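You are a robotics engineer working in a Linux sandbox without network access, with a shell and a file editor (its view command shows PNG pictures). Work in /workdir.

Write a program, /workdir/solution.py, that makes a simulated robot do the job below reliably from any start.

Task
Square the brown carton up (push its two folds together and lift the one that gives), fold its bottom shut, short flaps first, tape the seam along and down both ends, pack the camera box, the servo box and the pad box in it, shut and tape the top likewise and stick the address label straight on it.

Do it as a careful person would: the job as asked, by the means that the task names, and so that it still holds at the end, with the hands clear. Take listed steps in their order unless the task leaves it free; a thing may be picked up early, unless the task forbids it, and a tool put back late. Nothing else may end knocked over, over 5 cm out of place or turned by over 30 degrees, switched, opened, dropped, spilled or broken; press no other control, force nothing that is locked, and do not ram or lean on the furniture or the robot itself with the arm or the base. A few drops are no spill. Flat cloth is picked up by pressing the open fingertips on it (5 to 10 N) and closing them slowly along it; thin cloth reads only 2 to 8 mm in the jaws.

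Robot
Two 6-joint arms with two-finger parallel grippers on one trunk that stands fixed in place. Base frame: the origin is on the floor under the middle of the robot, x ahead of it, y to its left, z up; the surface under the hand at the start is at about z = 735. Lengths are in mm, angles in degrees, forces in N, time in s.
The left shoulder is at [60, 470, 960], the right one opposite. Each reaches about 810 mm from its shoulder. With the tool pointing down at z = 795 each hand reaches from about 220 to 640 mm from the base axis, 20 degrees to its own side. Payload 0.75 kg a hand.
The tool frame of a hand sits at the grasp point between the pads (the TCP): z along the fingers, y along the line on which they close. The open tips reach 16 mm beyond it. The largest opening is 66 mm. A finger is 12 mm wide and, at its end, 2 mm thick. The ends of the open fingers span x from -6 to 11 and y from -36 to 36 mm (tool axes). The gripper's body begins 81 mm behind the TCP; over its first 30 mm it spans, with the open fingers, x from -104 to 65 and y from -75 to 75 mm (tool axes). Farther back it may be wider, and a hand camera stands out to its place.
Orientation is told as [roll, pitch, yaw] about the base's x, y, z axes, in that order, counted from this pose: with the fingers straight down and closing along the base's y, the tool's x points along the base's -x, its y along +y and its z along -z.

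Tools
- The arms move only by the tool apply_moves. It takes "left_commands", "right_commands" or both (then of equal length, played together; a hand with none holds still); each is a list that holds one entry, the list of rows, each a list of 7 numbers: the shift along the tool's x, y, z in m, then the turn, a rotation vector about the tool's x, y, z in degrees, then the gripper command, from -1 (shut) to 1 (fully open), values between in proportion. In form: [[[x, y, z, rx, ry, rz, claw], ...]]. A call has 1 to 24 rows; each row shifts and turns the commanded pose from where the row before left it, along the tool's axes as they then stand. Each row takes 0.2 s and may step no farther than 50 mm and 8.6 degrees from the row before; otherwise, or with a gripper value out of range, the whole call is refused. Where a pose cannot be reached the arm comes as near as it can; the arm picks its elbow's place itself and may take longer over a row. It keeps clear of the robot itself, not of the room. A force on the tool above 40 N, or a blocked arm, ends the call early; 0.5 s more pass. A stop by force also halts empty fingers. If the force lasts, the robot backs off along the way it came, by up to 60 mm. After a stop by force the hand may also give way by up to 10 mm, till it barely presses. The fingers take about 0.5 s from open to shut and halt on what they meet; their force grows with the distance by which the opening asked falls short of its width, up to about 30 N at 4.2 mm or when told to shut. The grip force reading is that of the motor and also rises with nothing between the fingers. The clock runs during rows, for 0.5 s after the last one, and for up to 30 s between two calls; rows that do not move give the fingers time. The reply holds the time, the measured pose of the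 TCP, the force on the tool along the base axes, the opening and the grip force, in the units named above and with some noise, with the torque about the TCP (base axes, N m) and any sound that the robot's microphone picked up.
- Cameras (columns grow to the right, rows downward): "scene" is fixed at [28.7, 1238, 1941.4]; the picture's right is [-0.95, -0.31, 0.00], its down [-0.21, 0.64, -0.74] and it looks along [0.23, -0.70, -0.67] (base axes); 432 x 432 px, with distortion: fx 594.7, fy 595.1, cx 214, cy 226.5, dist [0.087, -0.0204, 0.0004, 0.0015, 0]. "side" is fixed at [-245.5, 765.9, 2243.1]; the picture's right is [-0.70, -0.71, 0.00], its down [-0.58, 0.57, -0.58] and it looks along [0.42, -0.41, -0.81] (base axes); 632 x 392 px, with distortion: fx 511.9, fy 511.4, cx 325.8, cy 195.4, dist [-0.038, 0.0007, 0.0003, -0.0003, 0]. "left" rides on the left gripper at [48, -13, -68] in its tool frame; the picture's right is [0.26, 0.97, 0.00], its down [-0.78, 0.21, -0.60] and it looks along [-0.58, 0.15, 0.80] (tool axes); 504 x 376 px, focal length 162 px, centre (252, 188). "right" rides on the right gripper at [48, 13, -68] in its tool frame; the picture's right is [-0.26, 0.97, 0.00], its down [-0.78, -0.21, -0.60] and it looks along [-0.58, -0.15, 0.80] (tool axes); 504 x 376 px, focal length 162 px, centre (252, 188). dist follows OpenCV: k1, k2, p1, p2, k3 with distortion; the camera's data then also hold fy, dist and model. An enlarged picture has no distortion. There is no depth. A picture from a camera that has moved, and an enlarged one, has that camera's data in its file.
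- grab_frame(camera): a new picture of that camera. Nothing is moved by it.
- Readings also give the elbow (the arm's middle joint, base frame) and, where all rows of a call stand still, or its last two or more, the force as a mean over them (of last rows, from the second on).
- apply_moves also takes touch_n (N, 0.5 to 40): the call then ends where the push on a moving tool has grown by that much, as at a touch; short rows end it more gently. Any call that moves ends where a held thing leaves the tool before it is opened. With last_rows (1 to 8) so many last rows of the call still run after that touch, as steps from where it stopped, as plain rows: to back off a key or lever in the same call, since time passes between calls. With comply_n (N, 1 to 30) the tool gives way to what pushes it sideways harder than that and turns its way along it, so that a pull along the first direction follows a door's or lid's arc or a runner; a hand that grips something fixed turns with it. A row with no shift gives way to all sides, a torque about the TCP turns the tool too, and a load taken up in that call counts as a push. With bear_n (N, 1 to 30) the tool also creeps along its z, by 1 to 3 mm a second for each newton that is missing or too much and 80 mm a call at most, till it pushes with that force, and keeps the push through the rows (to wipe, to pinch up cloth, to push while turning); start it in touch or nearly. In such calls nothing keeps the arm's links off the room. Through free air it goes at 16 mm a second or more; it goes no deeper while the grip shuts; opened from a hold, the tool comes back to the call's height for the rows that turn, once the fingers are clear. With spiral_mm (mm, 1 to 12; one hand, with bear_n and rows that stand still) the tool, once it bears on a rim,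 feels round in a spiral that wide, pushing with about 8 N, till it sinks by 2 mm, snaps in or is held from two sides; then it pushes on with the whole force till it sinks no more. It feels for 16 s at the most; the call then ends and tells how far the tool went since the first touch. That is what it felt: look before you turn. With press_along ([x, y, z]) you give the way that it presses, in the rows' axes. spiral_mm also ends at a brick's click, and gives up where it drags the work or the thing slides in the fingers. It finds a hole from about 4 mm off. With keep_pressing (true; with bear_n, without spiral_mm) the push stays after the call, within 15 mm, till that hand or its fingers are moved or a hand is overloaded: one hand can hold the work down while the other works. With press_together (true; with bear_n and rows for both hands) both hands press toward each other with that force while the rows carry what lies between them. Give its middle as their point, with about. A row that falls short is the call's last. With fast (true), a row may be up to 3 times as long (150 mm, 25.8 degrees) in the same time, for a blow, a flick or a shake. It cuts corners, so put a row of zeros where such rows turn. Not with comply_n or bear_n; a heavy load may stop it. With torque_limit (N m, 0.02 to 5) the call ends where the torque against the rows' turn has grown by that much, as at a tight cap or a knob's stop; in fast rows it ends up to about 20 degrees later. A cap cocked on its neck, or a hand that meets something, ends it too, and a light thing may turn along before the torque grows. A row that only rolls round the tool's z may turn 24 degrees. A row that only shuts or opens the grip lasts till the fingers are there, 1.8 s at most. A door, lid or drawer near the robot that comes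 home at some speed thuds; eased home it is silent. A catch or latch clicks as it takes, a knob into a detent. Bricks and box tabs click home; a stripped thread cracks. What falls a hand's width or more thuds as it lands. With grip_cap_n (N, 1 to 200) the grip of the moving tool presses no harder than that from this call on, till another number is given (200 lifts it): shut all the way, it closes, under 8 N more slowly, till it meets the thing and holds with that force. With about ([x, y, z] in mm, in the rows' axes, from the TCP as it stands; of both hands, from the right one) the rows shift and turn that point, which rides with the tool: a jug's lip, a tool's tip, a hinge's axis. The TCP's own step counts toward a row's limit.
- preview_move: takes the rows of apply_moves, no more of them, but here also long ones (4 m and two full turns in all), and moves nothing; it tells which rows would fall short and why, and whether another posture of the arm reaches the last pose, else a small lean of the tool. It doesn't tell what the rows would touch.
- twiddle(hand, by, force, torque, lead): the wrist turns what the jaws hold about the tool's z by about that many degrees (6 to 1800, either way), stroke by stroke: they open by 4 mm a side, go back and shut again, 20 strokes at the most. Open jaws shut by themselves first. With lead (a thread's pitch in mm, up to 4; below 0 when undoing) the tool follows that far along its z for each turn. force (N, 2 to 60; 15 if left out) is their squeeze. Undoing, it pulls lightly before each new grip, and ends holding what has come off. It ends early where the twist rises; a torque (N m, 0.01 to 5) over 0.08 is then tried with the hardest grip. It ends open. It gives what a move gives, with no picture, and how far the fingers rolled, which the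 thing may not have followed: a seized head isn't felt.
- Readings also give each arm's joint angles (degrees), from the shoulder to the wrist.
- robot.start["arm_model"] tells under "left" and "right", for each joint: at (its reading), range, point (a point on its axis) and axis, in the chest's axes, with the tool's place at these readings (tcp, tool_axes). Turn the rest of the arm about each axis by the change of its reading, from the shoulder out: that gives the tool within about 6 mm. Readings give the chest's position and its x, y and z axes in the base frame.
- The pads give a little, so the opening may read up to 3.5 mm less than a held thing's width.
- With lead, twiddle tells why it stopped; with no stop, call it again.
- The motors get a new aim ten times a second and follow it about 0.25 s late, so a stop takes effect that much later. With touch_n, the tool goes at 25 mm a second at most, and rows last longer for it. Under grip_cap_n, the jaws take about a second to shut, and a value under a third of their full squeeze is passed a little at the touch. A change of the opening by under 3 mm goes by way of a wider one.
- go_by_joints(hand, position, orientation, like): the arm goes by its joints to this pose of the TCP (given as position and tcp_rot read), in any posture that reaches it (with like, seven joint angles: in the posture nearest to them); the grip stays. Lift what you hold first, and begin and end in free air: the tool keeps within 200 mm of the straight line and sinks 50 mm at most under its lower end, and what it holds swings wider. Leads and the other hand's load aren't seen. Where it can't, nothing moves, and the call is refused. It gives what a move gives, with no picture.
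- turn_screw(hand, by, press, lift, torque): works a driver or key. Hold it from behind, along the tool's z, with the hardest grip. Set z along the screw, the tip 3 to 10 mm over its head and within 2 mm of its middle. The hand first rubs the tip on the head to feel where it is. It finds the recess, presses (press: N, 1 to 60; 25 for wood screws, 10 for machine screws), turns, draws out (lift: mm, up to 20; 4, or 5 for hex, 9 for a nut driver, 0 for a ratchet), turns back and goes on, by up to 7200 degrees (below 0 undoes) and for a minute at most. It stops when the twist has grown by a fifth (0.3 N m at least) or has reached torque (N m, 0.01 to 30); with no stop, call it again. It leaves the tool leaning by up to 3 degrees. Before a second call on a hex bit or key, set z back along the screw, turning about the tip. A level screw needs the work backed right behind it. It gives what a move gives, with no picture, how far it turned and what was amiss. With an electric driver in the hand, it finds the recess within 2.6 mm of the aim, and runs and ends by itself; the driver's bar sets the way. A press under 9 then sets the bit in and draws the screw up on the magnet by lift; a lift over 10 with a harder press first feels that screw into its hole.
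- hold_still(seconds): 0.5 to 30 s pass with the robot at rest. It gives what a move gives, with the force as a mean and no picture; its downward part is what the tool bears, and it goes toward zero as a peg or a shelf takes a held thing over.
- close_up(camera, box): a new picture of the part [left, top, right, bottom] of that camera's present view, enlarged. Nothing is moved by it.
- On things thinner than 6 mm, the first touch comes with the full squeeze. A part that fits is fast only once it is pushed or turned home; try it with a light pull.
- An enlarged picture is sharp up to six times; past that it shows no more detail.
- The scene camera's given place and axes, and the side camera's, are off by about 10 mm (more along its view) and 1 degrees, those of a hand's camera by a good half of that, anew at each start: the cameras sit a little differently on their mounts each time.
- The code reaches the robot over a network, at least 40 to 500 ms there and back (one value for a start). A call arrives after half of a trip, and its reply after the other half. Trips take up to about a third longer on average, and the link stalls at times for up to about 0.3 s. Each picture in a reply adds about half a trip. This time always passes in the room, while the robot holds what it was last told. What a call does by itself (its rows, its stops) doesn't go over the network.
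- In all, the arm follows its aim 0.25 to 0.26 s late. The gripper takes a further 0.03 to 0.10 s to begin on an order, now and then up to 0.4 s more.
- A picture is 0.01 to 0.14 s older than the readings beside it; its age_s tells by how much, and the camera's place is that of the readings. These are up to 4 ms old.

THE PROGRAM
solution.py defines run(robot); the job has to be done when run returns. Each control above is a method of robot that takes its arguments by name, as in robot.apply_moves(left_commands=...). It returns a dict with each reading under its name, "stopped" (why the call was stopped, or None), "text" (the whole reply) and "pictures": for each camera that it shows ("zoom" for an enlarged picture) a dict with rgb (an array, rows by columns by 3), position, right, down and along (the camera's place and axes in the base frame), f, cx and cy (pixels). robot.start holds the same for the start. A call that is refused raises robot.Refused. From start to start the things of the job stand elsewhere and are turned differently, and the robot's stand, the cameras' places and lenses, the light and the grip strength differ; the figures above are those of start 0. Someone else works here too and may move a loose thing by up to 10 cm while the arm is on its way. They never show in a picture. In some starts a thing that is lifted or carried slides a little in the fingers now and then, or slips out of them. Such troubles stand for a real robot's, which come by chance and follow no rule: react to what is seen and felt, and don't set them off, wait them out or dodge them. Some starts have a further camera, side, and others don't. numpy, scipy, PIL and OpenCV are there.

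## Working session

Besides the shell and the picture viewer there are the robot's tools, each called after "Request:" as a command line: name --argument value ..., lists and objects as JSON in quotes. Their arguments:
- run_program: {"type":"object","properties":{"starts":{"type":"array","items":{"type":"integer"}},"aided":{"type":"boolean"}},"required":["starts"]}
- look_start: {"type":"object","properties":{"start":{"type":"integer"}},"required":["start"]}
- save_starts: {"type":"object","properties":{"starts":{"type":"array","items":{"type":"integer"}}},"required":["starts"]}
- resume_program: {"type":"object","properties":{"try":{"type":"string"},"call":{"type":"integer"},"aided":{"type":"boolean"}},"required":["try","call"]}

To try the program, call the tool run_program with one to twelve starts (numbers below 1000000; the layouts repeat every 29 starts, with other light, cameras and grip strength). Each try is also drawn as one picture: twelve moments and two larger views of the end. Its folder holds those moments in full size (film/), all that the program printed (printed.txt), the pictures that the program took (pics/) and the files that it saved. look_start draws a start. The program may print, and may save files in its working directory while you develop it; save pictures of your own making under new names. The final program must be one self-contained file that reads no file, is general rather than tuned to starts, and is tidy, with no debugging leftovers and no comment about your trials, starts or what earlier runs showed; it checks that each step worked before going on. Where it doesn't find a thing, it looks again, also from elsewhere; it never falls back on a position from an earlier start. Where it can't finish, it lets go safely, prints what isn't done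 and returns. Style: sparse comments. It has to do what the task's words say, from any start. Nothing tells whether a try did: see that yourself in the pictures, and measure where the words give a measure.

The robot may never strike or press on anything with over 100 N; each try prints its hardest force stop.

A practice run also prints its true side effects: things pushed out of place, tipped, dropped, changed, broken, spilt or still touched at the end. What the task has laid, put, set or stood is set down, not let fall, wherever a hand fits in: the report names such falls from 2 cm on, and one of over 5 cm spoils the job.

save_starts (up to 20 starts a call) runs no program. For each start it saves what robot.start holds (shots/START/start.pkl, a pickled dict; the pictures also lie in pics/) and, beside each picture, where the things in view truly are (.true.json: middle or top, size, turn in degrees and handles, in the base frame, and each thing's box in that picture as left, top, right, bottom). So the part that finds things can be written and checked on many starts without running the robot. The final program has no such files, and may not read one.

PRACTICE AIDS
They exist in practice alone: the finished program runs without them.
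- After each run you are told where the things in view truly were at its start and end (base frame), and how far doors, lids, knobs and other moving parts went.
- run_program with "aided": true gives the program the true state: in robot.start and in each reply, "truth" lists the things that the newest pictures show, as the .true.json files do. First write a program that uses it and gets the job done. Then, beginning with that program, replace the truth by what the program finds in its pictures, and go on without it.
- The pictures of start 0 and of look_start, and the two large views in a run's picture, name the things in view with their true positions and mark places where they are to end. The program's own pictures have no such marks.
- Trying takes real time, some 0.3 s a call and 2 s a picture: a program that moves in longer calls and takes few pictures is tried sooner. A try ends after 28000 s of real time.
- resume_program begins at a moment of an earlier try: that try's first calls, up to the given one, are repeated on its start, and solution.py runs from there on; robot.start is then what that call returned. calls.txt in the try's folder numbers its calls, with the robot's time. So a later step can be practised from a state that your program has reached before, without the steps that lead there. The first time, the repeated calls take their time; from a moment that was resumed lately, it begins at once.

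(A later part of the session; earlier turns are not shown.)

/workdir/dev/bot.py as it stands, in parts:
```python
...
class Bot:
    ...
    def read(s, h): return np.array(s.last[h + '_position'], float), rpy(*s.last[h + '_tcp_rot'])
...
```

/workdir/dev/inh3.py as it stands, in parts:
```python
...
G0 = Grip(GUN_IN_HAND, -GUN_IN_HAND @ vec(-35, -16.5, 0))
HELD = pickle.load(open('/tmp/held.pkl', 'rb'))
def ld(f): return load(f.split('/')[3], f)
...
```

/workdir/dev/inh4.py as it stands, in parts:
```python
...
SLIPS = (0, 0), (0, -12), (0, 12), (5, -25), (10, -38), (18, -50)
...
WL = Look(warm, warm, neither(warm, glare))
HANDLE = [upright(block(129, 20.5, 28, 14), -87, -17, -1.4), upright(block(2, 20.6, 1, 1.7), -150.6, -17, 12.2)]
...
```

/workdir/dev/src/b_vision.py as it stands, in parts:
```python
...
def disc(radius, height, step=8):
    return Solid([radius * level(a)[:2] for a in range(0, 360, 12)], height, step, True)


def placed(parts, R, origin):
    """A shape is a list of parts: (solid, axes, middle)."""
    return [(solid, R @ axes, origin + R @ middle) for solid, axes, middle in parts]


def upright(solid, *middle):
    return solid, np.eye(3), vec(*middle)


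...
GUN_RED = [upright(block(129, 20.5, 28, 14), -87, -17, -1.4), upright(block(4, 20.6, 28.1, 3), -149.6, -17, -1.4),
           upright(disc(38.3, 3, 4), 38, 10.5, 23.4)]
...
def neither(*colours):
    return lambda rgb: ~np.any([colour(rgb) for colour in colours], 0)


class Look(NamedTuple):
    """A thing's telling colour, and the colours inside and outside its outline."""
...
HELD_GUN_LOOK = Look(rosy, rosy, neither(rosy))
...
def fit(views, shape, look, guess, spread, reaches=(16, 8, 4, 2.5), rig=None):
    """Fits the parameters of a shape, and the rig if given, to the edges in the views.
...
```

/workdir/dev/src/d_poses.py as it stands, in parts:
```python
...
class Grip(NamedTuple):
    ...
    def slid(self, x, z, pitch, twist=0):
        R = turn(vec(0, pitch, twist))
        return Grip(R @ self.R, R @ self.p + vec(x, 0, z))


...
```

```bash
cd /workdir; cat > dev/inh5.py <<'E'
exec(open('/workdir/dev/inh4.py').read().split("if __name__ == '__main__':\n    fs")[0])
ROLL = upright(disc(55, 50, 6), 38, 10.5, 0)
HL = Look(rosy, rosy, neither(rosy, glare))
def est(v, tool, parts, look, tw):
    shape = lambda x: placed(placed(parts, *G0.slid(*x)), tool.R, tool.p)
    x, s = max([fit([v], shape, look, (a + 3, -3, p, 0), (6, 3, 6, tw), (12, 8, 4, 2, 1)) for a, p in SLIPS], key=lambda o: o[1][0])
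    return x, s[0], shape(x)
V = [(GUN_RED, HELD_GUN_LOOK, 3), (HANDLE + [GUN_RED[2]], HL, 1), (HANDLE + [ROLL], WL, 1)]
if __name__ == '__main__':
    from multiprocessing import Pool
    def one(f):
        v, tool = ld(f)
        return f[-29:-10] + ' ' + ' | '.join('%5.1f %5.1f %5.1f %4.1f %2d' % (*x, s * 100) for x, s, _ in (est(v, tool, *a) for a in V))
    fs = [f for f in HELD if any(k in f for k in sys.argv[1:])]
    for f in fs: print(one(f))
E
time (python3 dev/inh5.py 101_ 093_start6 093_start9 > /tmp/a.txt & python3 dev/inh5.py 093_start8 093_start10 096_start15 > /tmp/b.txt; wait); cat /tmp/a.txt /tmp/b.txt
```

```text
093_start6/pics/125  -0.3  -0.2  -0.4  0.1 87 |  -0.3  -0.3  -0.2  0.2 81 |   0.7   0.3  -0.7  0.2 67
093_start6/pics/345   0.7  -2.3   0.2  1.7 80 |  -0.3  -2.5  -2.9  1.2 63 |   0.7  -1.8  -3.4  1.3 70
093_start6/pics/346  -0.2  -2.7  -2.8  1.3 80 |  -0.1  -2.6  -2.9  1.1 66 |   0.1  -1.3  -3.6  1.0 70
093_start6/pics/351   0.2  -3.0  -2.7  0.6 95 |   0.2  -2.7  -2.5  0.5 91 |   0.9  -1.5  -3.5  0.4 87
093_start6/pics/358   2.8  -3.2  -4.3  1.1 81 |   3.1  -2.3  -4.8  0.7 62 |   3.9  -2.8  -4.5  0.5 66
093_start6/pics/370   2.8  -3.7  -3.2  0.1 76 |   2.7  -3.8  -3.3  0.1 65 |   3.4  -1.6  -4.5 -0.2 68
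093_start6/pics/387   5.1  -3.6 -10.8 -0.0 91 |   5.1  -3.5 -10.8 -0.1 85 |   5.7  -3.0 -11.1 -0.3 73
093_start6/pics/636   0.1  -1.0  -7.5  1.0 90 |   0.2  -0.9  -7.5  0.7 70 |   0.5   1.5  -8.9 -0.6 74
093_start6/pics/637   0.2  -1.0  -7.5  1.0 87 |   0.2  -0.9  -7.5  0.8 69 |   0.5   1.5  -8.9 -0.7 75
093_start6/pics/642   0.3  -1.2  -7.3  0.5 93 |   0.5  -1.6  -6.3  0.5 87 |   0.5   1.5  -8.8 -0.6 85
093_start6/pics/648   2.0  -2.6  -7.0  1.0 85 |   2.0  -2.8  -6.8  1.1 76 |   3.2   0.0  -8.4 -0.3 75
093_start6/pics/660   2.2  -1.3  -6.4 -0.1 86 |   2.1  -1.6  -6.0  0.1 75 |   2.6   1.1  -7.5 -0.0 64
093_start6/pics/675   4.5  -1.0  -8.9  0.4 92 |   4.4  -1.6  -8.6  0.5 87 |   5.4   0.5  -9.8  0.3 73
093_start9/pics/118  -0.5   1.1  -2.5 -0.3 93 |  -0.5   1.2  -2.6 -0.4 88 |  -0.0   1.0  -2.5 -0.1 73
093_start9/pics/409   0.7   2.3   0.3  1.9 78 |  -0.9   0.3  -4.9 -0.3 73 |  -0.2   0.0  -4.9  0.1 70
093_start9/pics/410   0.5   2.8   0.2  1.8 79 |  -0.8   0.3  -4.9 -0.3 75 |  -0.1  -0.0  -4.9  0.0 70
093_start9/pics/415  -0.7   0.0  -4.7 -0.0 89 |  -1.1   0.8  -5.1 -0.4 81 |  -0.1  -0.0  -4.8  0.1 74
093_start9/pics/422   2.8  -2.3  -4.8  1.4 84 |   2.2   0.1  -6.1 -0.9 78 |   2.6   0.0  -6.1 -0.6 75
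093_start9/pics/434   1.1   0.4  -3.4 -0.0 86 |   1.2   0.5  -3.4 -0.5 76 |   1.2   0.5  -3.4  0.2 83
093_start9/pics/451  13.3   3.3 -37.3 -1.0 100 |  13.3   3.5 -37.1 -0.9 100 |  12.9   2.9 -36.2 -0.2 62
101_start5/pics/375   6.0  -5.3  -9.4 -0.4 87 |   6.0  -5.1  -9.5 -0.5 83 |   6.0  -3.9 -10.5 -0.7 82
101_start5/pics/377   6.0  -5.6  -9.1 -0.3 91 |   6.0  -5.5  -9.0 -0.3 88 |   6.1  -3.8 -10.5 -0.6 83
101_start5/pics/383   8.4  -7.0   7.1 -5.6 70 |   8.2  -7.8   5.8 -5.1 62 |   7.8  -4.6   2.8 -4.8 47
101_start5/pics/387  13.2  -5.3 -11.4 -2.2 92 |  13.3  -5.3 -11.4 -2.3 87 |  13.6  -3.9 -12.3 -2.2 69
101_start5/pics/391  12.7  -5.7  -3.9  2.6 68 |  13.5  -5.0 -11.5 -1.5 83 |  13.8  -4.3 -12.1 -1.4 66
101_start5/pics/395  12.6  -6.4  -3.4  3.3 81 |  13.6  -4.9 -11.9 -1.3 79 |  14.0  -4.2 -12.4 -1.1 60
101_start5/pics/398  12.7  -6.1  -3.6  3.2 80 |  13.6  -5.0 -11.9 -1.3 75 |  13.9  -4.0 -12.5 -1.1 60
101_start5/pics/400  12.7  -6.0  -4.5  2.8 81 |  14.0  -4.5 -12.0 -1.0 72 |  13.8  -3.9 -12.3 -1.0 57
101_start5/pics/404  12.8  -5.6  -4.7  3.3 80 |  13.4  -5.1 -11.5 -0.2 73 |  13.7  -3.8 -12.2 -0.2 62
101_start5/pics/409  12.9  -5.3  -6.1  2.9 83 |  13.5  -5.0 -11.8 -0.0 73 |  13.7  -3.9 -12.5 -0.0 67
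101_start5/pics/413  12.9  -5.3  -7.0  2.5 78 |  13.6  -4.8 -11.8 -0.0 77 |  13.6  -4.0 -12.5 -0.1 68
101_start5/pics/417  13.6  -4.5 -12.0  0.9 84 |  13.4  -5.0 -11.1  0.3 75 |  13.6  -3.7 -12.5 -0.1 73
101_start5/pics/421  13.4  -4.5 -12.1  0.7 84 |  13.6  -4.7 -11.9 -0.4 77 |  13.6  -3.5 -12.6 -0.3 73
101_start5/pics/425  13.4  -4.9 -11.8  0.3 84 |  13.5  -4.7 -11.9 -0.7 77 |  13.6  -3.7 -12.5 -0.6 73
101_start5/pics/429  12.9  -5.3 -10.3 -0.2 66 |  12.6  -5.7 -10.0 -0.6 68 |  13.0  -4.1 -10.9 -1.6 60
93_start10/pics/114   2.0  -1.2  -1.4  1.0 80 |   2.0  -1.1  -1.4  0.9 80 |  -0.1  -1.7  -6.3  1.2 54
93_start10/pics/362   1.9  -1.1  -9.6  1.4 83 |   2.1  -0.5 -10.0  0.4 81 |   2.5  -0.3 -10.2  0.5 87
93_start10/pics/363   2.2  -0.5 -10.1  0.4 84 |   2.1  -0.4 -10.1  0.4 82 |   2.5  -0.3 -10.2  0.5 87
93_start10/pics/367   1.9  -0.3  -9.9  0.7 80 |   1.9  -0.2  -9.9  0.6 75 |   2.2   0.1 -10.0  0.8 81
93_start10/pics/370   2.5   1.3  -8.5 -0.1 71 |   2.2  -0.2  -9.9 -0.1 63 |   2.3  -0.0 -10.1  0.6 69
93_start10/pics/373   2.2  -0.2  -9.9  0.0 73 |   2.2   0.0 -10.0 -0.2 73 |   2.7  -0.1 -10.0  0.1 67
93_start10/pics/376   2.2  -0.1 -10.0 -0.1 82 |   2.4   0.1 -10.1 -0.6 79 |   2.5  -0.0 -10.1  0.1 69
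93_start10/pics/379   2.0   0.3 -10.2 -0.3 78 |   2.0   0.4 -10.3 -0.4 79 |   2.5  -0.1 -10.1 -0.1 71
93_start10/pics/381   1.8  -0.4 -10.1  0.6 84 |   2.0  -0.4 -10.1  0.3 79 |   2.3  -0.3 -10.2  0.6 87
93_start10/pics/387   2.0  -0.4 -10.0  0.5 89 |   2.0  -0.3 -10.0  0.3 84 |   2.2  -0.1 -10.2  0.6 86
93_start10/pics/393   4.3  -0.7 -10.7 -0.2 83 |   4.6  -0.7 -10.8 -0.8 74 |   4.9  -0.5 -10.9 -0.6 75
93_start10/pics/405   4.2  -0.3 -10.5  0.1 91 |   4.2  -0.2 -10.4  0.1 87 |   4.2  -0.3 -10.5  0.3 79
93_start10/pics/421   8.7   1.0 -20.8  0.0 95 |   8.8   1.0 -20.8 -0.1 92 |   9.5  -1.8 -19.1  0.4 71
93_start10/pics/650   0.5  -0.2  -1.7  0.5 80 |   0.4   0.2  -1.9  0.1 76 |   1.4   0.1  -2.0  0.1 78
93_start10/pics/651   0.5  -0.1  -1.8  0.4 84 |   0.4   0.1  -1.9  0.1 78 |   1.3   0.1  -2.0  0.1 77
93_start10/pics/656   0.5   0.2  -1.6  0.4 87 |   0.3   0.5  -1.8  0.2 84 |   1.0   0.5  -1.9  0.3 91
93_start10/pics/662   3.3  -0.2  -2.4 -0.2 74 |   3.3  -0.2  -2.4 -0.3 77 |   4.0   0.1  -2.6 -0.4 85
93_start10/pics/674   3.2  -0.4  -2.1  0.4 79 |   3.2  -0.4  -2.1  0.4 73 |   3.4  -0.0  -2.4  0.4 77
93_start10/pics/688   6.5   0.9  -5.7  0.4 90 |   6.5   1.0  -5.7  0.3 88 |   8.6  -2.0  -4.4  0.7 69
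093_start8/pics/377   1.0  -2.4  -4.6  2.0 88 |   0.9  -0.9  -5.4  0.3 84 |   1.5  -1.1  -5.4  0.6 79
093_start8/pics/378   1.0  -2.6  -4.5  2.1 88 |   0.9  -1.1  -5.3  0.4 83 |   1.5  -1.2  -5.4  0.6 81
093_start8/pics/384   1.1  -1.9  -4.9  1.0 89 |   1.1  -1.5  -5.1  0.6 83 |   1.7  -1.2  -5.3  0.5 84
093_start8/pics/390   3.4  -2.8  -5.7  1.5 85 |   3.6  -1.1  -6.7 -0.5 80 |   4.2  -1.3  -6.6 -0.1 76
093_start8/pics/402   3.2  -0.9  -6.2  0.1 92 |   3.2  -0.9  -6.2  0.1 85 |   3.6  -1.2  -6.0  0.5 87
093_start8/pics/694   0.1  -3.7  -4.1  2.0 84 |  -0.1  -2.0  -5.0  0.1 74 |   0.3  -2.1  -5.1  0.4 75
093_start8/pics/695  -0.2  -3.0  -4.5  1.6 90 |  -0.1  -2.0  -5.0  0.2 81 |   0.4  -2.1  -5.1  0.4 77
093_start8/pics/700   0.1  -2.7  -4.6  0.7 90 |  -0.0  -2.1  -4.9  0.1 84 |   0.6  -2.3  -5.0  0.3 87
093_start8/pics/706   2.9  -3.8  -6.0  1.4 88 |   3.1  -2.1  -7.0 -0.5 85 |   3.4  -2.3  -7.0 -0.1 82
093_start8/pics/718   2.9  -2.2  -6.6  0.1 90 |   3.0  -2.2  -6.6  0.1 80 |   3.3  -2.4  -6.5  0.4 80
093_start8/pics/733   6.3  -1.1 -12.5  0.1 94 |   6.0  -4.3 -10.5  0.3 86 |   5.6  -1.7 -12.0  0.2 75
96_start15/pics/113  -0.8   0.7  -7.1 -0.7 91 |  -1.0   0.0  -6.6 -0.6 88 |   0.4  -2.4  -5.1 -0.3 78
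96_start15/pics/116  -1.1   0.8  -7.6 -0.8 92 |  -1.0   0.5  -7.4 -0.8 89 |  -0.6  -1.1  -6.5 -0.4 73
96_start15/pics/132  15.9  -2.7 -45.8 -1.1 96 |  16.0  -2.9 -46.1 -1.2 98 |  14.0  -2.7 -44.6 -0.4 68
96_start15/pics/134  16.2  -2.8 -46.5 -1.4 96 |  16.3  -2.9 -46.5 -1.4 96 |  14.0  -2.6 -44.7 -0.3 68
96_start15/pics/151   6.9  -7.3 -12.0 -0.8 93 |   7.3  -7.8 -11.7 -0.6 88 |   7.0  -8.8 -11.1 -0.4 78
96_start15/pics/153  12.1  -7.0 -24.0 -0.5 100 |  12.7  -5.1 -25.9 -1.4 97 |  12.2  -6.6 -24.7 -0.4 71
96_start15/pics/169  -0.2  -8.8  -4.1 -0.8 90 |  -0.1  -8.9  -4.1 -0.8 87 |   0.0  -9.0  -4.0 -0.3 81
96_start15/pics/171   1.1  -9.0  -7.0 -0.7 90 |   1.4  -9.4  -6.7 -0.6 90 |   0.9  -8.8  -7.1 -0.4 87
96_start15/pics/187   5.7  -6.6 -17.4 -0.9 92 |   5.6  -6.5 -17.5 -1.0 86 |   5.7  -8.6 -16.2 -0.4 81
96_start15/pics/189   8.3  -7.0 -23.8 -0.7 98 |   8.4  -7.0 -24.1 -0.9 97 |   8.8  -7.7 -24.3 -0.4 74
real	0m9.088s
user	0m16.104s
sys	0m0.505s
```

```bash
cd /workdir; (python3 dev/inh5.py 093_start5 097_ 090_ 092_ 096_start5 > /tmp/a.txt & python3 dev/inh5.py 099_ 100_ > /tmp/b.txt; wait); cat /tmp/a.txt /tmp/b.txt | awk '{d=$10-$16; e=$8-$14; f=$9-$15; if (d*d>4 || e*e>4 || f*f>9) print}' ; cat /tmp/a.txt /tmp/b.txt | wc -l
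```

```text
090_start5/pics/396  20.8 -12.9 -23.2  4.1 75 |  24.5 -11.8 -35.9 -1.6 60 |  21.8  -7.3 -41.8  0.7 42
090_start5/pics/399  27.0 -10.3 -42.1 -2.3 89 |  27.0 -10.5 -42.0 -2.1 89 |  24.5 -14.0 -42.0 -0.0 61
090_start5/pics/413  23.4 -10.8 -42.8 -2.0 90 |  23.4 -11.3 -43.1 -2.0 92 |  21.2 -10.4 -46.7 -0.5 56
090_start5/pics/415  23.6 -11.3 -44.1 -2.0 90 |  23.6 -10.9 -43.8 -1.9 90 |  22.3 -11.9 -47.6 -0.3 50
090_start5/pics/430  13.2  -5.0 -43.7 -1.2 96 |  13.3  -5.2 -44.0 -1.3 96 |   8.7  -5.0 -41.1  1.4 56
92_start16/pics/594  -0.9   0.3  -9.4 -5.8 60 |  -0.5  -2.4  -7.8 -3.7 50 | -12.5   3.6  -9.5 -3.5 48
92_start16/pics/597   2.5  -1.3  -0.3 -2.3 62 |   0.7  -5.9  -6.0 -2.2 55 |   1.1  -3.3   2.0 -2.1 43
093_start5/pics/357  16.7   1.9 -49.4 -2.2 88 |  16.5   2.2 -49.0 -2.0 90 |  13.6   2.0 -47.2 -0.4 86
093_start5/pics/358  16.6   2.1 -49.0 -2.1 90 |  16.5   2.1 -48.9 -2.0 90 |  13.9   1.8 -47.3 -0.5 88
093_start5/pics/364   8.2  -4.3 -14.5 -0.0 71 |   8.2  -4.2 -14.5 -0.1 64 |   7.0  -0.9 -17.1 -0.6 66
093_start5/pics/367   6.8  -2.8  -8.8 -0.7 68 |   8.0  -4.0  -7.6 -0.7 51 |   5.9  -3.4 -12.2 -0.8 72
093_start5/pics/370   4.5  -2.6  -0.4 -0.8 70 |   3.6  -4.8  -2.8 -0.7 53 |   4.8  -1.3   1.1 -0.8 68
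093_start5/pics/392  26.2   5.3 -54.8 -0.3 87 |  26.2   5.4 -54.7 -0.3 87 |  23.9   9.0 -51.4 -0.0 72
093_start5/pics/432   7.5  -0.6 -11.3  3.3 76 |   7.7   0.1 -22.0 -1.0 79 |   6.5  -0.5 -24.5 -0.8 83
093_start5/pics/438   4.9  -3.9  -7.1 -0.5 71 |   5.2  -3.4  -7.0 -0.7 54 |   2.6  -0.2  -9.7 -0.7 70
093_start5/pics/502   3.4   0.6  -6.4 -0.3 64 |   3.7   1.3  -5.7 -0.5 56 |   2.0   2.4  -8.2 -0.8 67
096_start5/pics/109  13.4   2.4 -53.8 -1.7 96 |  13.4   2.3 -53.8 -1.6 96 |  10.8  -1.7 -51.8 -0.8 45
096_start5/pics/112  13.2   2.3 -53.5 -1.5 94 |  13.4   2.3 -53.8 -1.6 94 |  10.7  -1.7 -51.7 -0.8 44
096_start5/pics/130  16.9  -1.5 -50.9 -2.1 93 |  16.8  -1.5 -50.7 -2.0 93 |  12.9  -8.0 -47.1 -0.9 54
096_start5/pics/133  16.9  -1.6 -50.9 -2.1 90 |  16.9  -1.5 -50.9 -2.1 93 |  13.7  -7.2 -47.9 -1.1 58
096_start5/pics/153  18.5  -1.8 -50.3 -2.2 92 |  18.5  -2.4 -50.6 -2.0 92 |  15.0  -6.5 -47.1 -0.8 53
096_start5/pics/171  18.4  -1.5 -50.3 -2.2 90 |  18.5  -1.8 -50.3 -2.1 95 |  14.4  -6.3 -48.0 -0.9 52
096_start5/pics/187  17.9  -2.3 -50.1 -2.3 90 |  17.8  -2.9 -50.4 -2.1 92 |  14.9  -6.4 -47.8 -1.0 58
096_start5/pics/189  17.9  -2.4 -50.3 -2.4 92 |  17.9  -2.6 -50.3 -2.2 90 |  14.4  -6.4 -48.5 -1.1 55
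096_start5/pics/207  18.5  -2.3 -50.6 -2.2 92 |  18.6  -2.4 -50.6 -2.1 95 |  14.4  -5.7 -49.2 -1.0 52
096_start5/pics/222  18.6  -1.5 -50.3 -2.3 92 |  18.6  -1.6 -50.3 -2.1 95 |  14.5  -5.3 -49.2 -1.0 55
096_start5/pics/225  18.6  -1.4 -50.3 -2.2 90 |  18.7  -2.1 -50.6 -2.0 95 |  16.4  -3.0 -49.4 -0.7 59
096_start5/pics/242  10.9   3.1 -51.8 -1.9 96 |  10.7   2.9 -51.7 -1.8 96 |   6.4  -7.4 -45.8 -1.0 43
099_start5/pics/356  17.3   2.1 -49.4 -2.2 90 |  17.1   2.2 -49.2 -2.1 90 |  14.2   2.1 -47.3 -0.5 88
099_start5/pics/357  17.2   2.0 -49.0 -2.1 90 |  17.0   2.1 -49.0 -2.0 90 |  14.2   2.0 -47.2 -0.5 88
099_start5/pics/360  10.8  -1.3 -21.6 -0.9 78 |  10.8  -1.3 -21.7 -0.9 80 |  10.3  -3.0 -25.2 -0.6 74
099_start5/pics/363   9.2  -3.5 -15.8 -0.7 70 |   9.0  -3.5 -15.9 -0.6 63 |   8.1  -2.4 -18.7 -0.6 77
099_start5/pics/366   8.0  -4.4  -6.8 -0.7 60 |   7.9  -4.2  -6.6 -0.8 51 |   5.5  -1.5  -8.9 -0.7 67
099_start5/pics/383   6.6  -7.5  -8.5 -5.1 81 |   6.3  -8.5  -7.8 -4.2 78 |   7.1  -5.4  -9.6 -4.6 75
099_start5/pics/386   7.9  -6.4   1.4 -4.5 77 |   7.8  -7.4   1.5 -4.1 67 |   6.6  -2.6  -1.2 -4.0 63
099_start5/pics/389   8.3  -6.5   3.7 -6.2 65 |   8.4  -7.7   4.9 -5.1 64 |   6.8  -3.0   1.6 -4.9 52
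099_start5/pics/392   8.0  -7.6   8.6 -5.9 69 |   8.6  -7.5  11.4 -3.3 40 |   8.6  -5.5   5.1 -2.8 30
099_start5/pics/395   8.0  -8.1  10.5 -6.3 64 |   8.6  -8.1  13.6 -3.4 36 |   8.0  -3.9  11.1 -2.7 36
099_start5/pics/398   8.0  -8.3  10.6 -6.4 68 |   8.7  -7.8  13.4 -3.5 40 |   8.0  -4.0  11.1 -2.9 31
099_start5/pics/407  14.5  -5.9  -3.5  3.1 65 |  15.9  -4.5 -12.0 -1.4 79 |  12.1  -5.2 -11.3 -0.9 50
099_start5/pics/410  14.9  -5.4  -4.4  1.4 57 |  15.4  -6.2 -11.0 -2.4 78 |  10.6  -4.9 -11.3 -1.7 48
099_start5/pics/413  18.0  -3.8 -12.6 -5.4 63 |  14.7  -8.2  -9.8 -4.4 76 |  12.4  -3.2 -12.5 -3.7 44
099_start5/pics/416  13.1  -4.9 -11.6 -5.6 52 |  -7.0  -6.6   3.4 -1.6 31 |   8.7  -4.7   0.9 -1.7 28
099_start5/pics/419  -2.5  -6.6   2.3 -5.5 48 |  -5.3  -6.5   6.3 -2.5 30 |  10.5  -8.1   6.0 -2.8 30
099_start5/pics/422  -3.5  -6.2   5.7 -6.2 46 |  -2.5  -7.0  10.4 -2.4 25 |  10.5  -9.0   9.7 -2.7 24
099_start5/pics/425  12.4 -10.5   8.1 -6.5 60 |  -7.5  -5.4  13.2 -2.4 25 |  10.8  -7.8  11.9 -2.0 28
099_start5/pics/429  -5.0  -5.9   8.0 -7.2 46 |  -4.6  -6.1  13.1 -2.6 25 |  10.1  -6.1  11.0 -1.8 20
099_start5/pics/432  -2.3  -8.8 -10.5  1.9 61 |  22.1  -4.2 -14.8 -0.9 63 |  12.8  -6.0 -13.1  0.2 54
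099_start5/pics/434  -1.5  -8.6 -10.7  1.9 63 |   4.3  -8.3 -11.2  1.0 56 |   9.8  -6.5 -12.6  0.9 53
099_start5/pics/437  20.7  -4.4 -14.6 -0.7 78 |  21.4  -4.6 -14.5 -0.7 70 |  15.9  -6.3 -13.1 -0.6 52
099_start5/pics/443  -1.1  -9.0  -2.4 -5.5 56 |   5.7  -6.2  -8.9 -5.1 34 |  -3.7  -8.7   1.2 -2.8 32
099_start5/pics/446  -2.2  -8.4   1.0 -6.1 50 |  -3.4  -7.6   5.8 -2.3 25 |  -2.5  -7.6   3.5 -3.9 28
099_start5/pics/462  -5.3 -10.8  -5.9 -5.2 61 |  -5.1 -11.0  -5.8 -5.1 64 |  -2.0 -10.9  -6.1 -5.2 54
099_start5/pics/464   3.4 -10.0  -7.4 -5.2 64 |   2.0 -11.1  -6.6 -4.7 67 |  -2.7 -11.5  -6.0 -4.5 52
100_start5/pics/356  28.6  -2.8 -47.6 -1.6 80 |  28.0  -3.1 -46.6 -1.0 83 |  22.3  -7.0 -45.0  1.6 84
100_start5/pics/357  28.6  -3.2 -47.5 -1.7 80 |  28.5  -3.2 -47.4 -1.6 80 |  22.0  -6.9 -44.6  1.7 82
100_start5/pics/360  18.9  -5.6 -24.2 -1.8 44 |  21.4  -9.9 -15.0  1.4 60 |  16.0  -6.2 -18.1  1.6 56
100_start5/pics/363  17.2  -7.3 -19.8 -2.1 47 |  17.4  -6.8 -20.1 -1.0 39 |  18.6 -11.7 -17.3  0.4 56
100_start5/pics/366  14.3  -5.4  -9.6 -2.0 46 |  15.1  -6.4  -8.9 -1.9 37 |  15.6 -12.9  -5.3 -0.3 64
100_start5/pics/368  11.2  -7.2 -10.9  0.5 56 |  12.8  -8.4 -10.3 -1.2 48 |  15.7 -15.8  -6.4  0.2 83
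100_start5/pics/381   2.1 -11.0  -3.8  1.4 44 |   2.3 -11.9  -8.6 -1.0 41 |   7.0  -2.9 -14.3 -1.3 39
100_start5/pics/391  35.1   1.1 -52.0 -2.3 88 |  35.0   1.5 -51.7 -2.1 90 |  31.5  -3.4 -51.3  0.3 62
100_start5/pics/422  25.0  -4.2 -48.1 -1.6 82 |  25.0  -3.1 -47.7 -1.4 82 |  19.3  -7.3 -45.7  1.8 84
100_start5/pics/423  24.8  -5.3 -48.3 -1.9 86 |  24.9  -4.7 -48.1 -1.8 86 |  19.0  -7.3 -45.4  1.8 86
100_start5/pics/427  18.3  -7.6 -10.3  2.9 70 |  18.4  -8.0 -14.8  1.1 64 |  12.6  -5.7 -17.7  1.5 62
100_start5/pics/430  16.6 -11.6 -18.0 -1.8 67 |  17.3  -8.4  -8.5  1.0 59 |  15.5 -13.9 -16.6  0.7 70
100_start5/pics/433  15.1  -9.5  -9.2 -2.3 60 |  15.2  -9.5  -8.5 -2.1 53 |  13.1 -10.9  -8.2 -0.2 67
100_start5/pics/435  14.6 -11.4   2.3  2.2 72 |  12.2 -11.2  -6.2 -1.1 68 |  13.2 -14.5  -4.4 -0.1 85
100_start5/pics/448   1.2  -9.7  -0.2  2.0 46 |  -8.3 -10.3  -4.8  0.0 39 |   6.6  -3.1 -10.9 -0.8 39
100_start5/pics/457  33.5   2.0 -52.3 -1.9 91 |  33.2   1.9 -51.8 -1.6 91 |  30.3  -2.7 -51.7  0.2 59
100_start5/pics/489  28.4  -5.5 -49.2 -2.0 79 |  28.1  -5.0 -48.8 -1.4 76 |  21.5 -11.1 -47.1  2.1 88
100_start5/pics/490  28.1  -5.6 -49.1 -1.9 79 |  27.7  -6.3 -48.7 -1.5 81 |  21.0 -10.8 -46.5  2.0 86
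100_start5/pics/493  20.6 -12.1 -23.9  0.6 67 |  20.5 -11.7 -21.8  1.3 80 |  14.7  -9.0 -26.6  1.7 73
100_start5/pics/496  14.3  -7.7 -23.2 -2.3 52 |  15.6  -8.9 -15.9  0.7 32 |  16.0 -14.0 -19.9 -0.4 81
100_start5/pics/499  13.8  -5.1 -17.9 -2.4 45 |   8.5  -8.8 -12.6 -1.8 32 |  13.2 -15.8  -8.2 -0.3 71
100_start5/pics/501   9.2 -10.1  -8.1  1.7 49 |   9.9 -10.2 -14.5 -0.5 46 |  12.7 -16.5  -8.1  0.9 57
100_start5/pics/514   8.5 -11.4 -10.4  1.6 41 |  16.7  -2.7 -22.1 -0.4 32 |   9.4  -8.6 -18.0 -0.3 41
100_start5/pics/523  35.0  -3.5 -49.1 -1.9 86 |  35.0  -3.2 -49.0 -1.8 86 |  17.5  -1.0 -36.0  1.4 42
116Traceback (most recent call last):
  File "/workdir/dev/inh5.py", line 15, in <module>
    for f in fs: print(one(f))
                       ~~~^^^
  File "/workdir/dev/inh5.py", line 12, in one
    v, tool = ld(f)
              ~~^^^
  File "<string>", line 11, in ld
  File "<string>", line 6, in load
EOFError: Ran out of input
```

```bash
cd /workdir && ls dev dev/src && wc -l dev/src/* && cat dev/b.sh && cat dev/extra.py 2>/dev/null | head -50
```

```text
dev:
L
an1.py
an2.py
an3.py
an4.py
an5.py
an6.py
an7.py
b.sh
bot.py
ck.py
draw.py
dry.py
dry2.py
e1.py
e2.py
e3.py
e4.py
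e5.py
extra.py
eye.py
feas.py
fitk.py
fitk2.py
gmap.py
gun1.py
hook.py
inh.py
inh2.py
inh3.py
inh4.py
inh5.py
job.py
jt.py
kin.py
lay.py
lg.sh
lib0.py
maps.py
mk.sh
mont.py
ortho.py
src
src_bak_1300
src_bak_1405
sub.py
t1.py
vis0.py
wrap.py

dev/src:
a_geometry.py
b_vision.py
c_motion.py
d_poses.py
e_plan.py
f_job.py
g_run.py
  237 dev/src/a_geometry.py
  359 dev/src/b_vision.py
  210 dev/src/c_motion.py
  294 dev/src/d_poses.py
  108 dev/src/e_plan.py
  805 dev/src/f_job.py
   10 dev/src/g_run.py
 2023 total
#!/bin/bash
# b.sh LAST RETRY [run-folder-prefix step]   (dev build)   |   b.sh final
cd /workdir
if [ "$1" = final ]; then cat dev/src/[a-g]_*.py > solution.py; python3 -m py_compile solution.py && echo built final; exit; fi
R=None
if [ -n "$3" ]; then F=$(ls /workdir/runs/$3*/ck_$(printf %02d $4).pkl | head -1); R="'$F'"; python3 -c "import pickle;print('resume at call',pickle.load(open('$F','rb'))['_n'])"; fi
cat dev/src/[a-f]_*.py dev/hook.py > solution.py
echo "LAST, RETRY, RESUME = $1, $2, $R" >> solution.py
python3 -m py_compile solution.py && echo built $R
if [ -f dev/extra.py ]; then cat dev/extra.py >> solution.py; fi
def tl(self, tag):
    v = self.view(RIGHT); rim = self.carton
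    ims = [v.rgb] + [v.rgb for v in self.look(self.pose(RIGHT).p + self.pose(RIGHT).R @ self.arms[RIGHT].contact, 70, ())]
    Image.fromarray(np.hstack([cv2.resize(np.clip(im, 0, 255).astype('u1'), (int(im.shape[1] * 376 / im.shape[0]), 376)) for im in ims])).save('s%04d.jpg' % STATE['n'], quality=85)
    T = STATE['T']['red tape gun']; R = self.pose(RIGHT).R
    d = vec(*T['handles'][0]) - vec(*T['centre'])
    log('   >>', STATE['n'], tag, 'open', self.opening(RIGHT), 'Mz %.2f' % (vec(*self.reply['right_moment']) @ R[:, 2]),
        'F', (vec(*self.reply['right_force']) @ rim.R).round(1), 'lean %.1f %.1f' % (heading((d[2], d @ rim.e)), heading((d[2], d @ rim.w))), 'handle', ((vec(*T['handles'][0]) - rim.at()) @ rim.R).round(1), 'tcp', ((self.pose(RIGHT).p - rim.at()) @ rim.R).round(1), T['yaw'], T['tilt'], T['foot_top_z'][0] - rim.z, 'rips', self.heard.count('rip'))
def experiment(self):
    rim = self.carton; inward = -rim.e
    _, low, lean = FAR_END
    self.roll((135, low, lean), speed=50); tl(self, 'before')
    self.lay_on_wall(125, (low, -7), lean, 5.5, 5); tl(self, 'laid')
    self.roll((127, -7, lean)); tl(self, 'released')
    self.roll((127, 18, -20), speed=40); tl(self, 'up')
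    self.roll((105, 18, 0), speed=40); tl(self, 'over')
    self.gun_grip()
    self.roll((105, 12, 0)); tl(self, 'down')
    for along, lean in (105, 0), (85, 4), (65, 8), (45, 10):
        self.roll((along, 10, lean), push=-8 * EZ); tl(self, 'seam %d' % along)
    for along, lean in (45, 10), (25, 10), (5, 12):
        self.roll((along, 10, lean), push=-14 * EZ); tl(self, 'seam hard %d' % along)
_steps = Job.steps
Job.steps = lambda self: _steps(self)[:9] + [('exp', lambda: experiment(self))]
```

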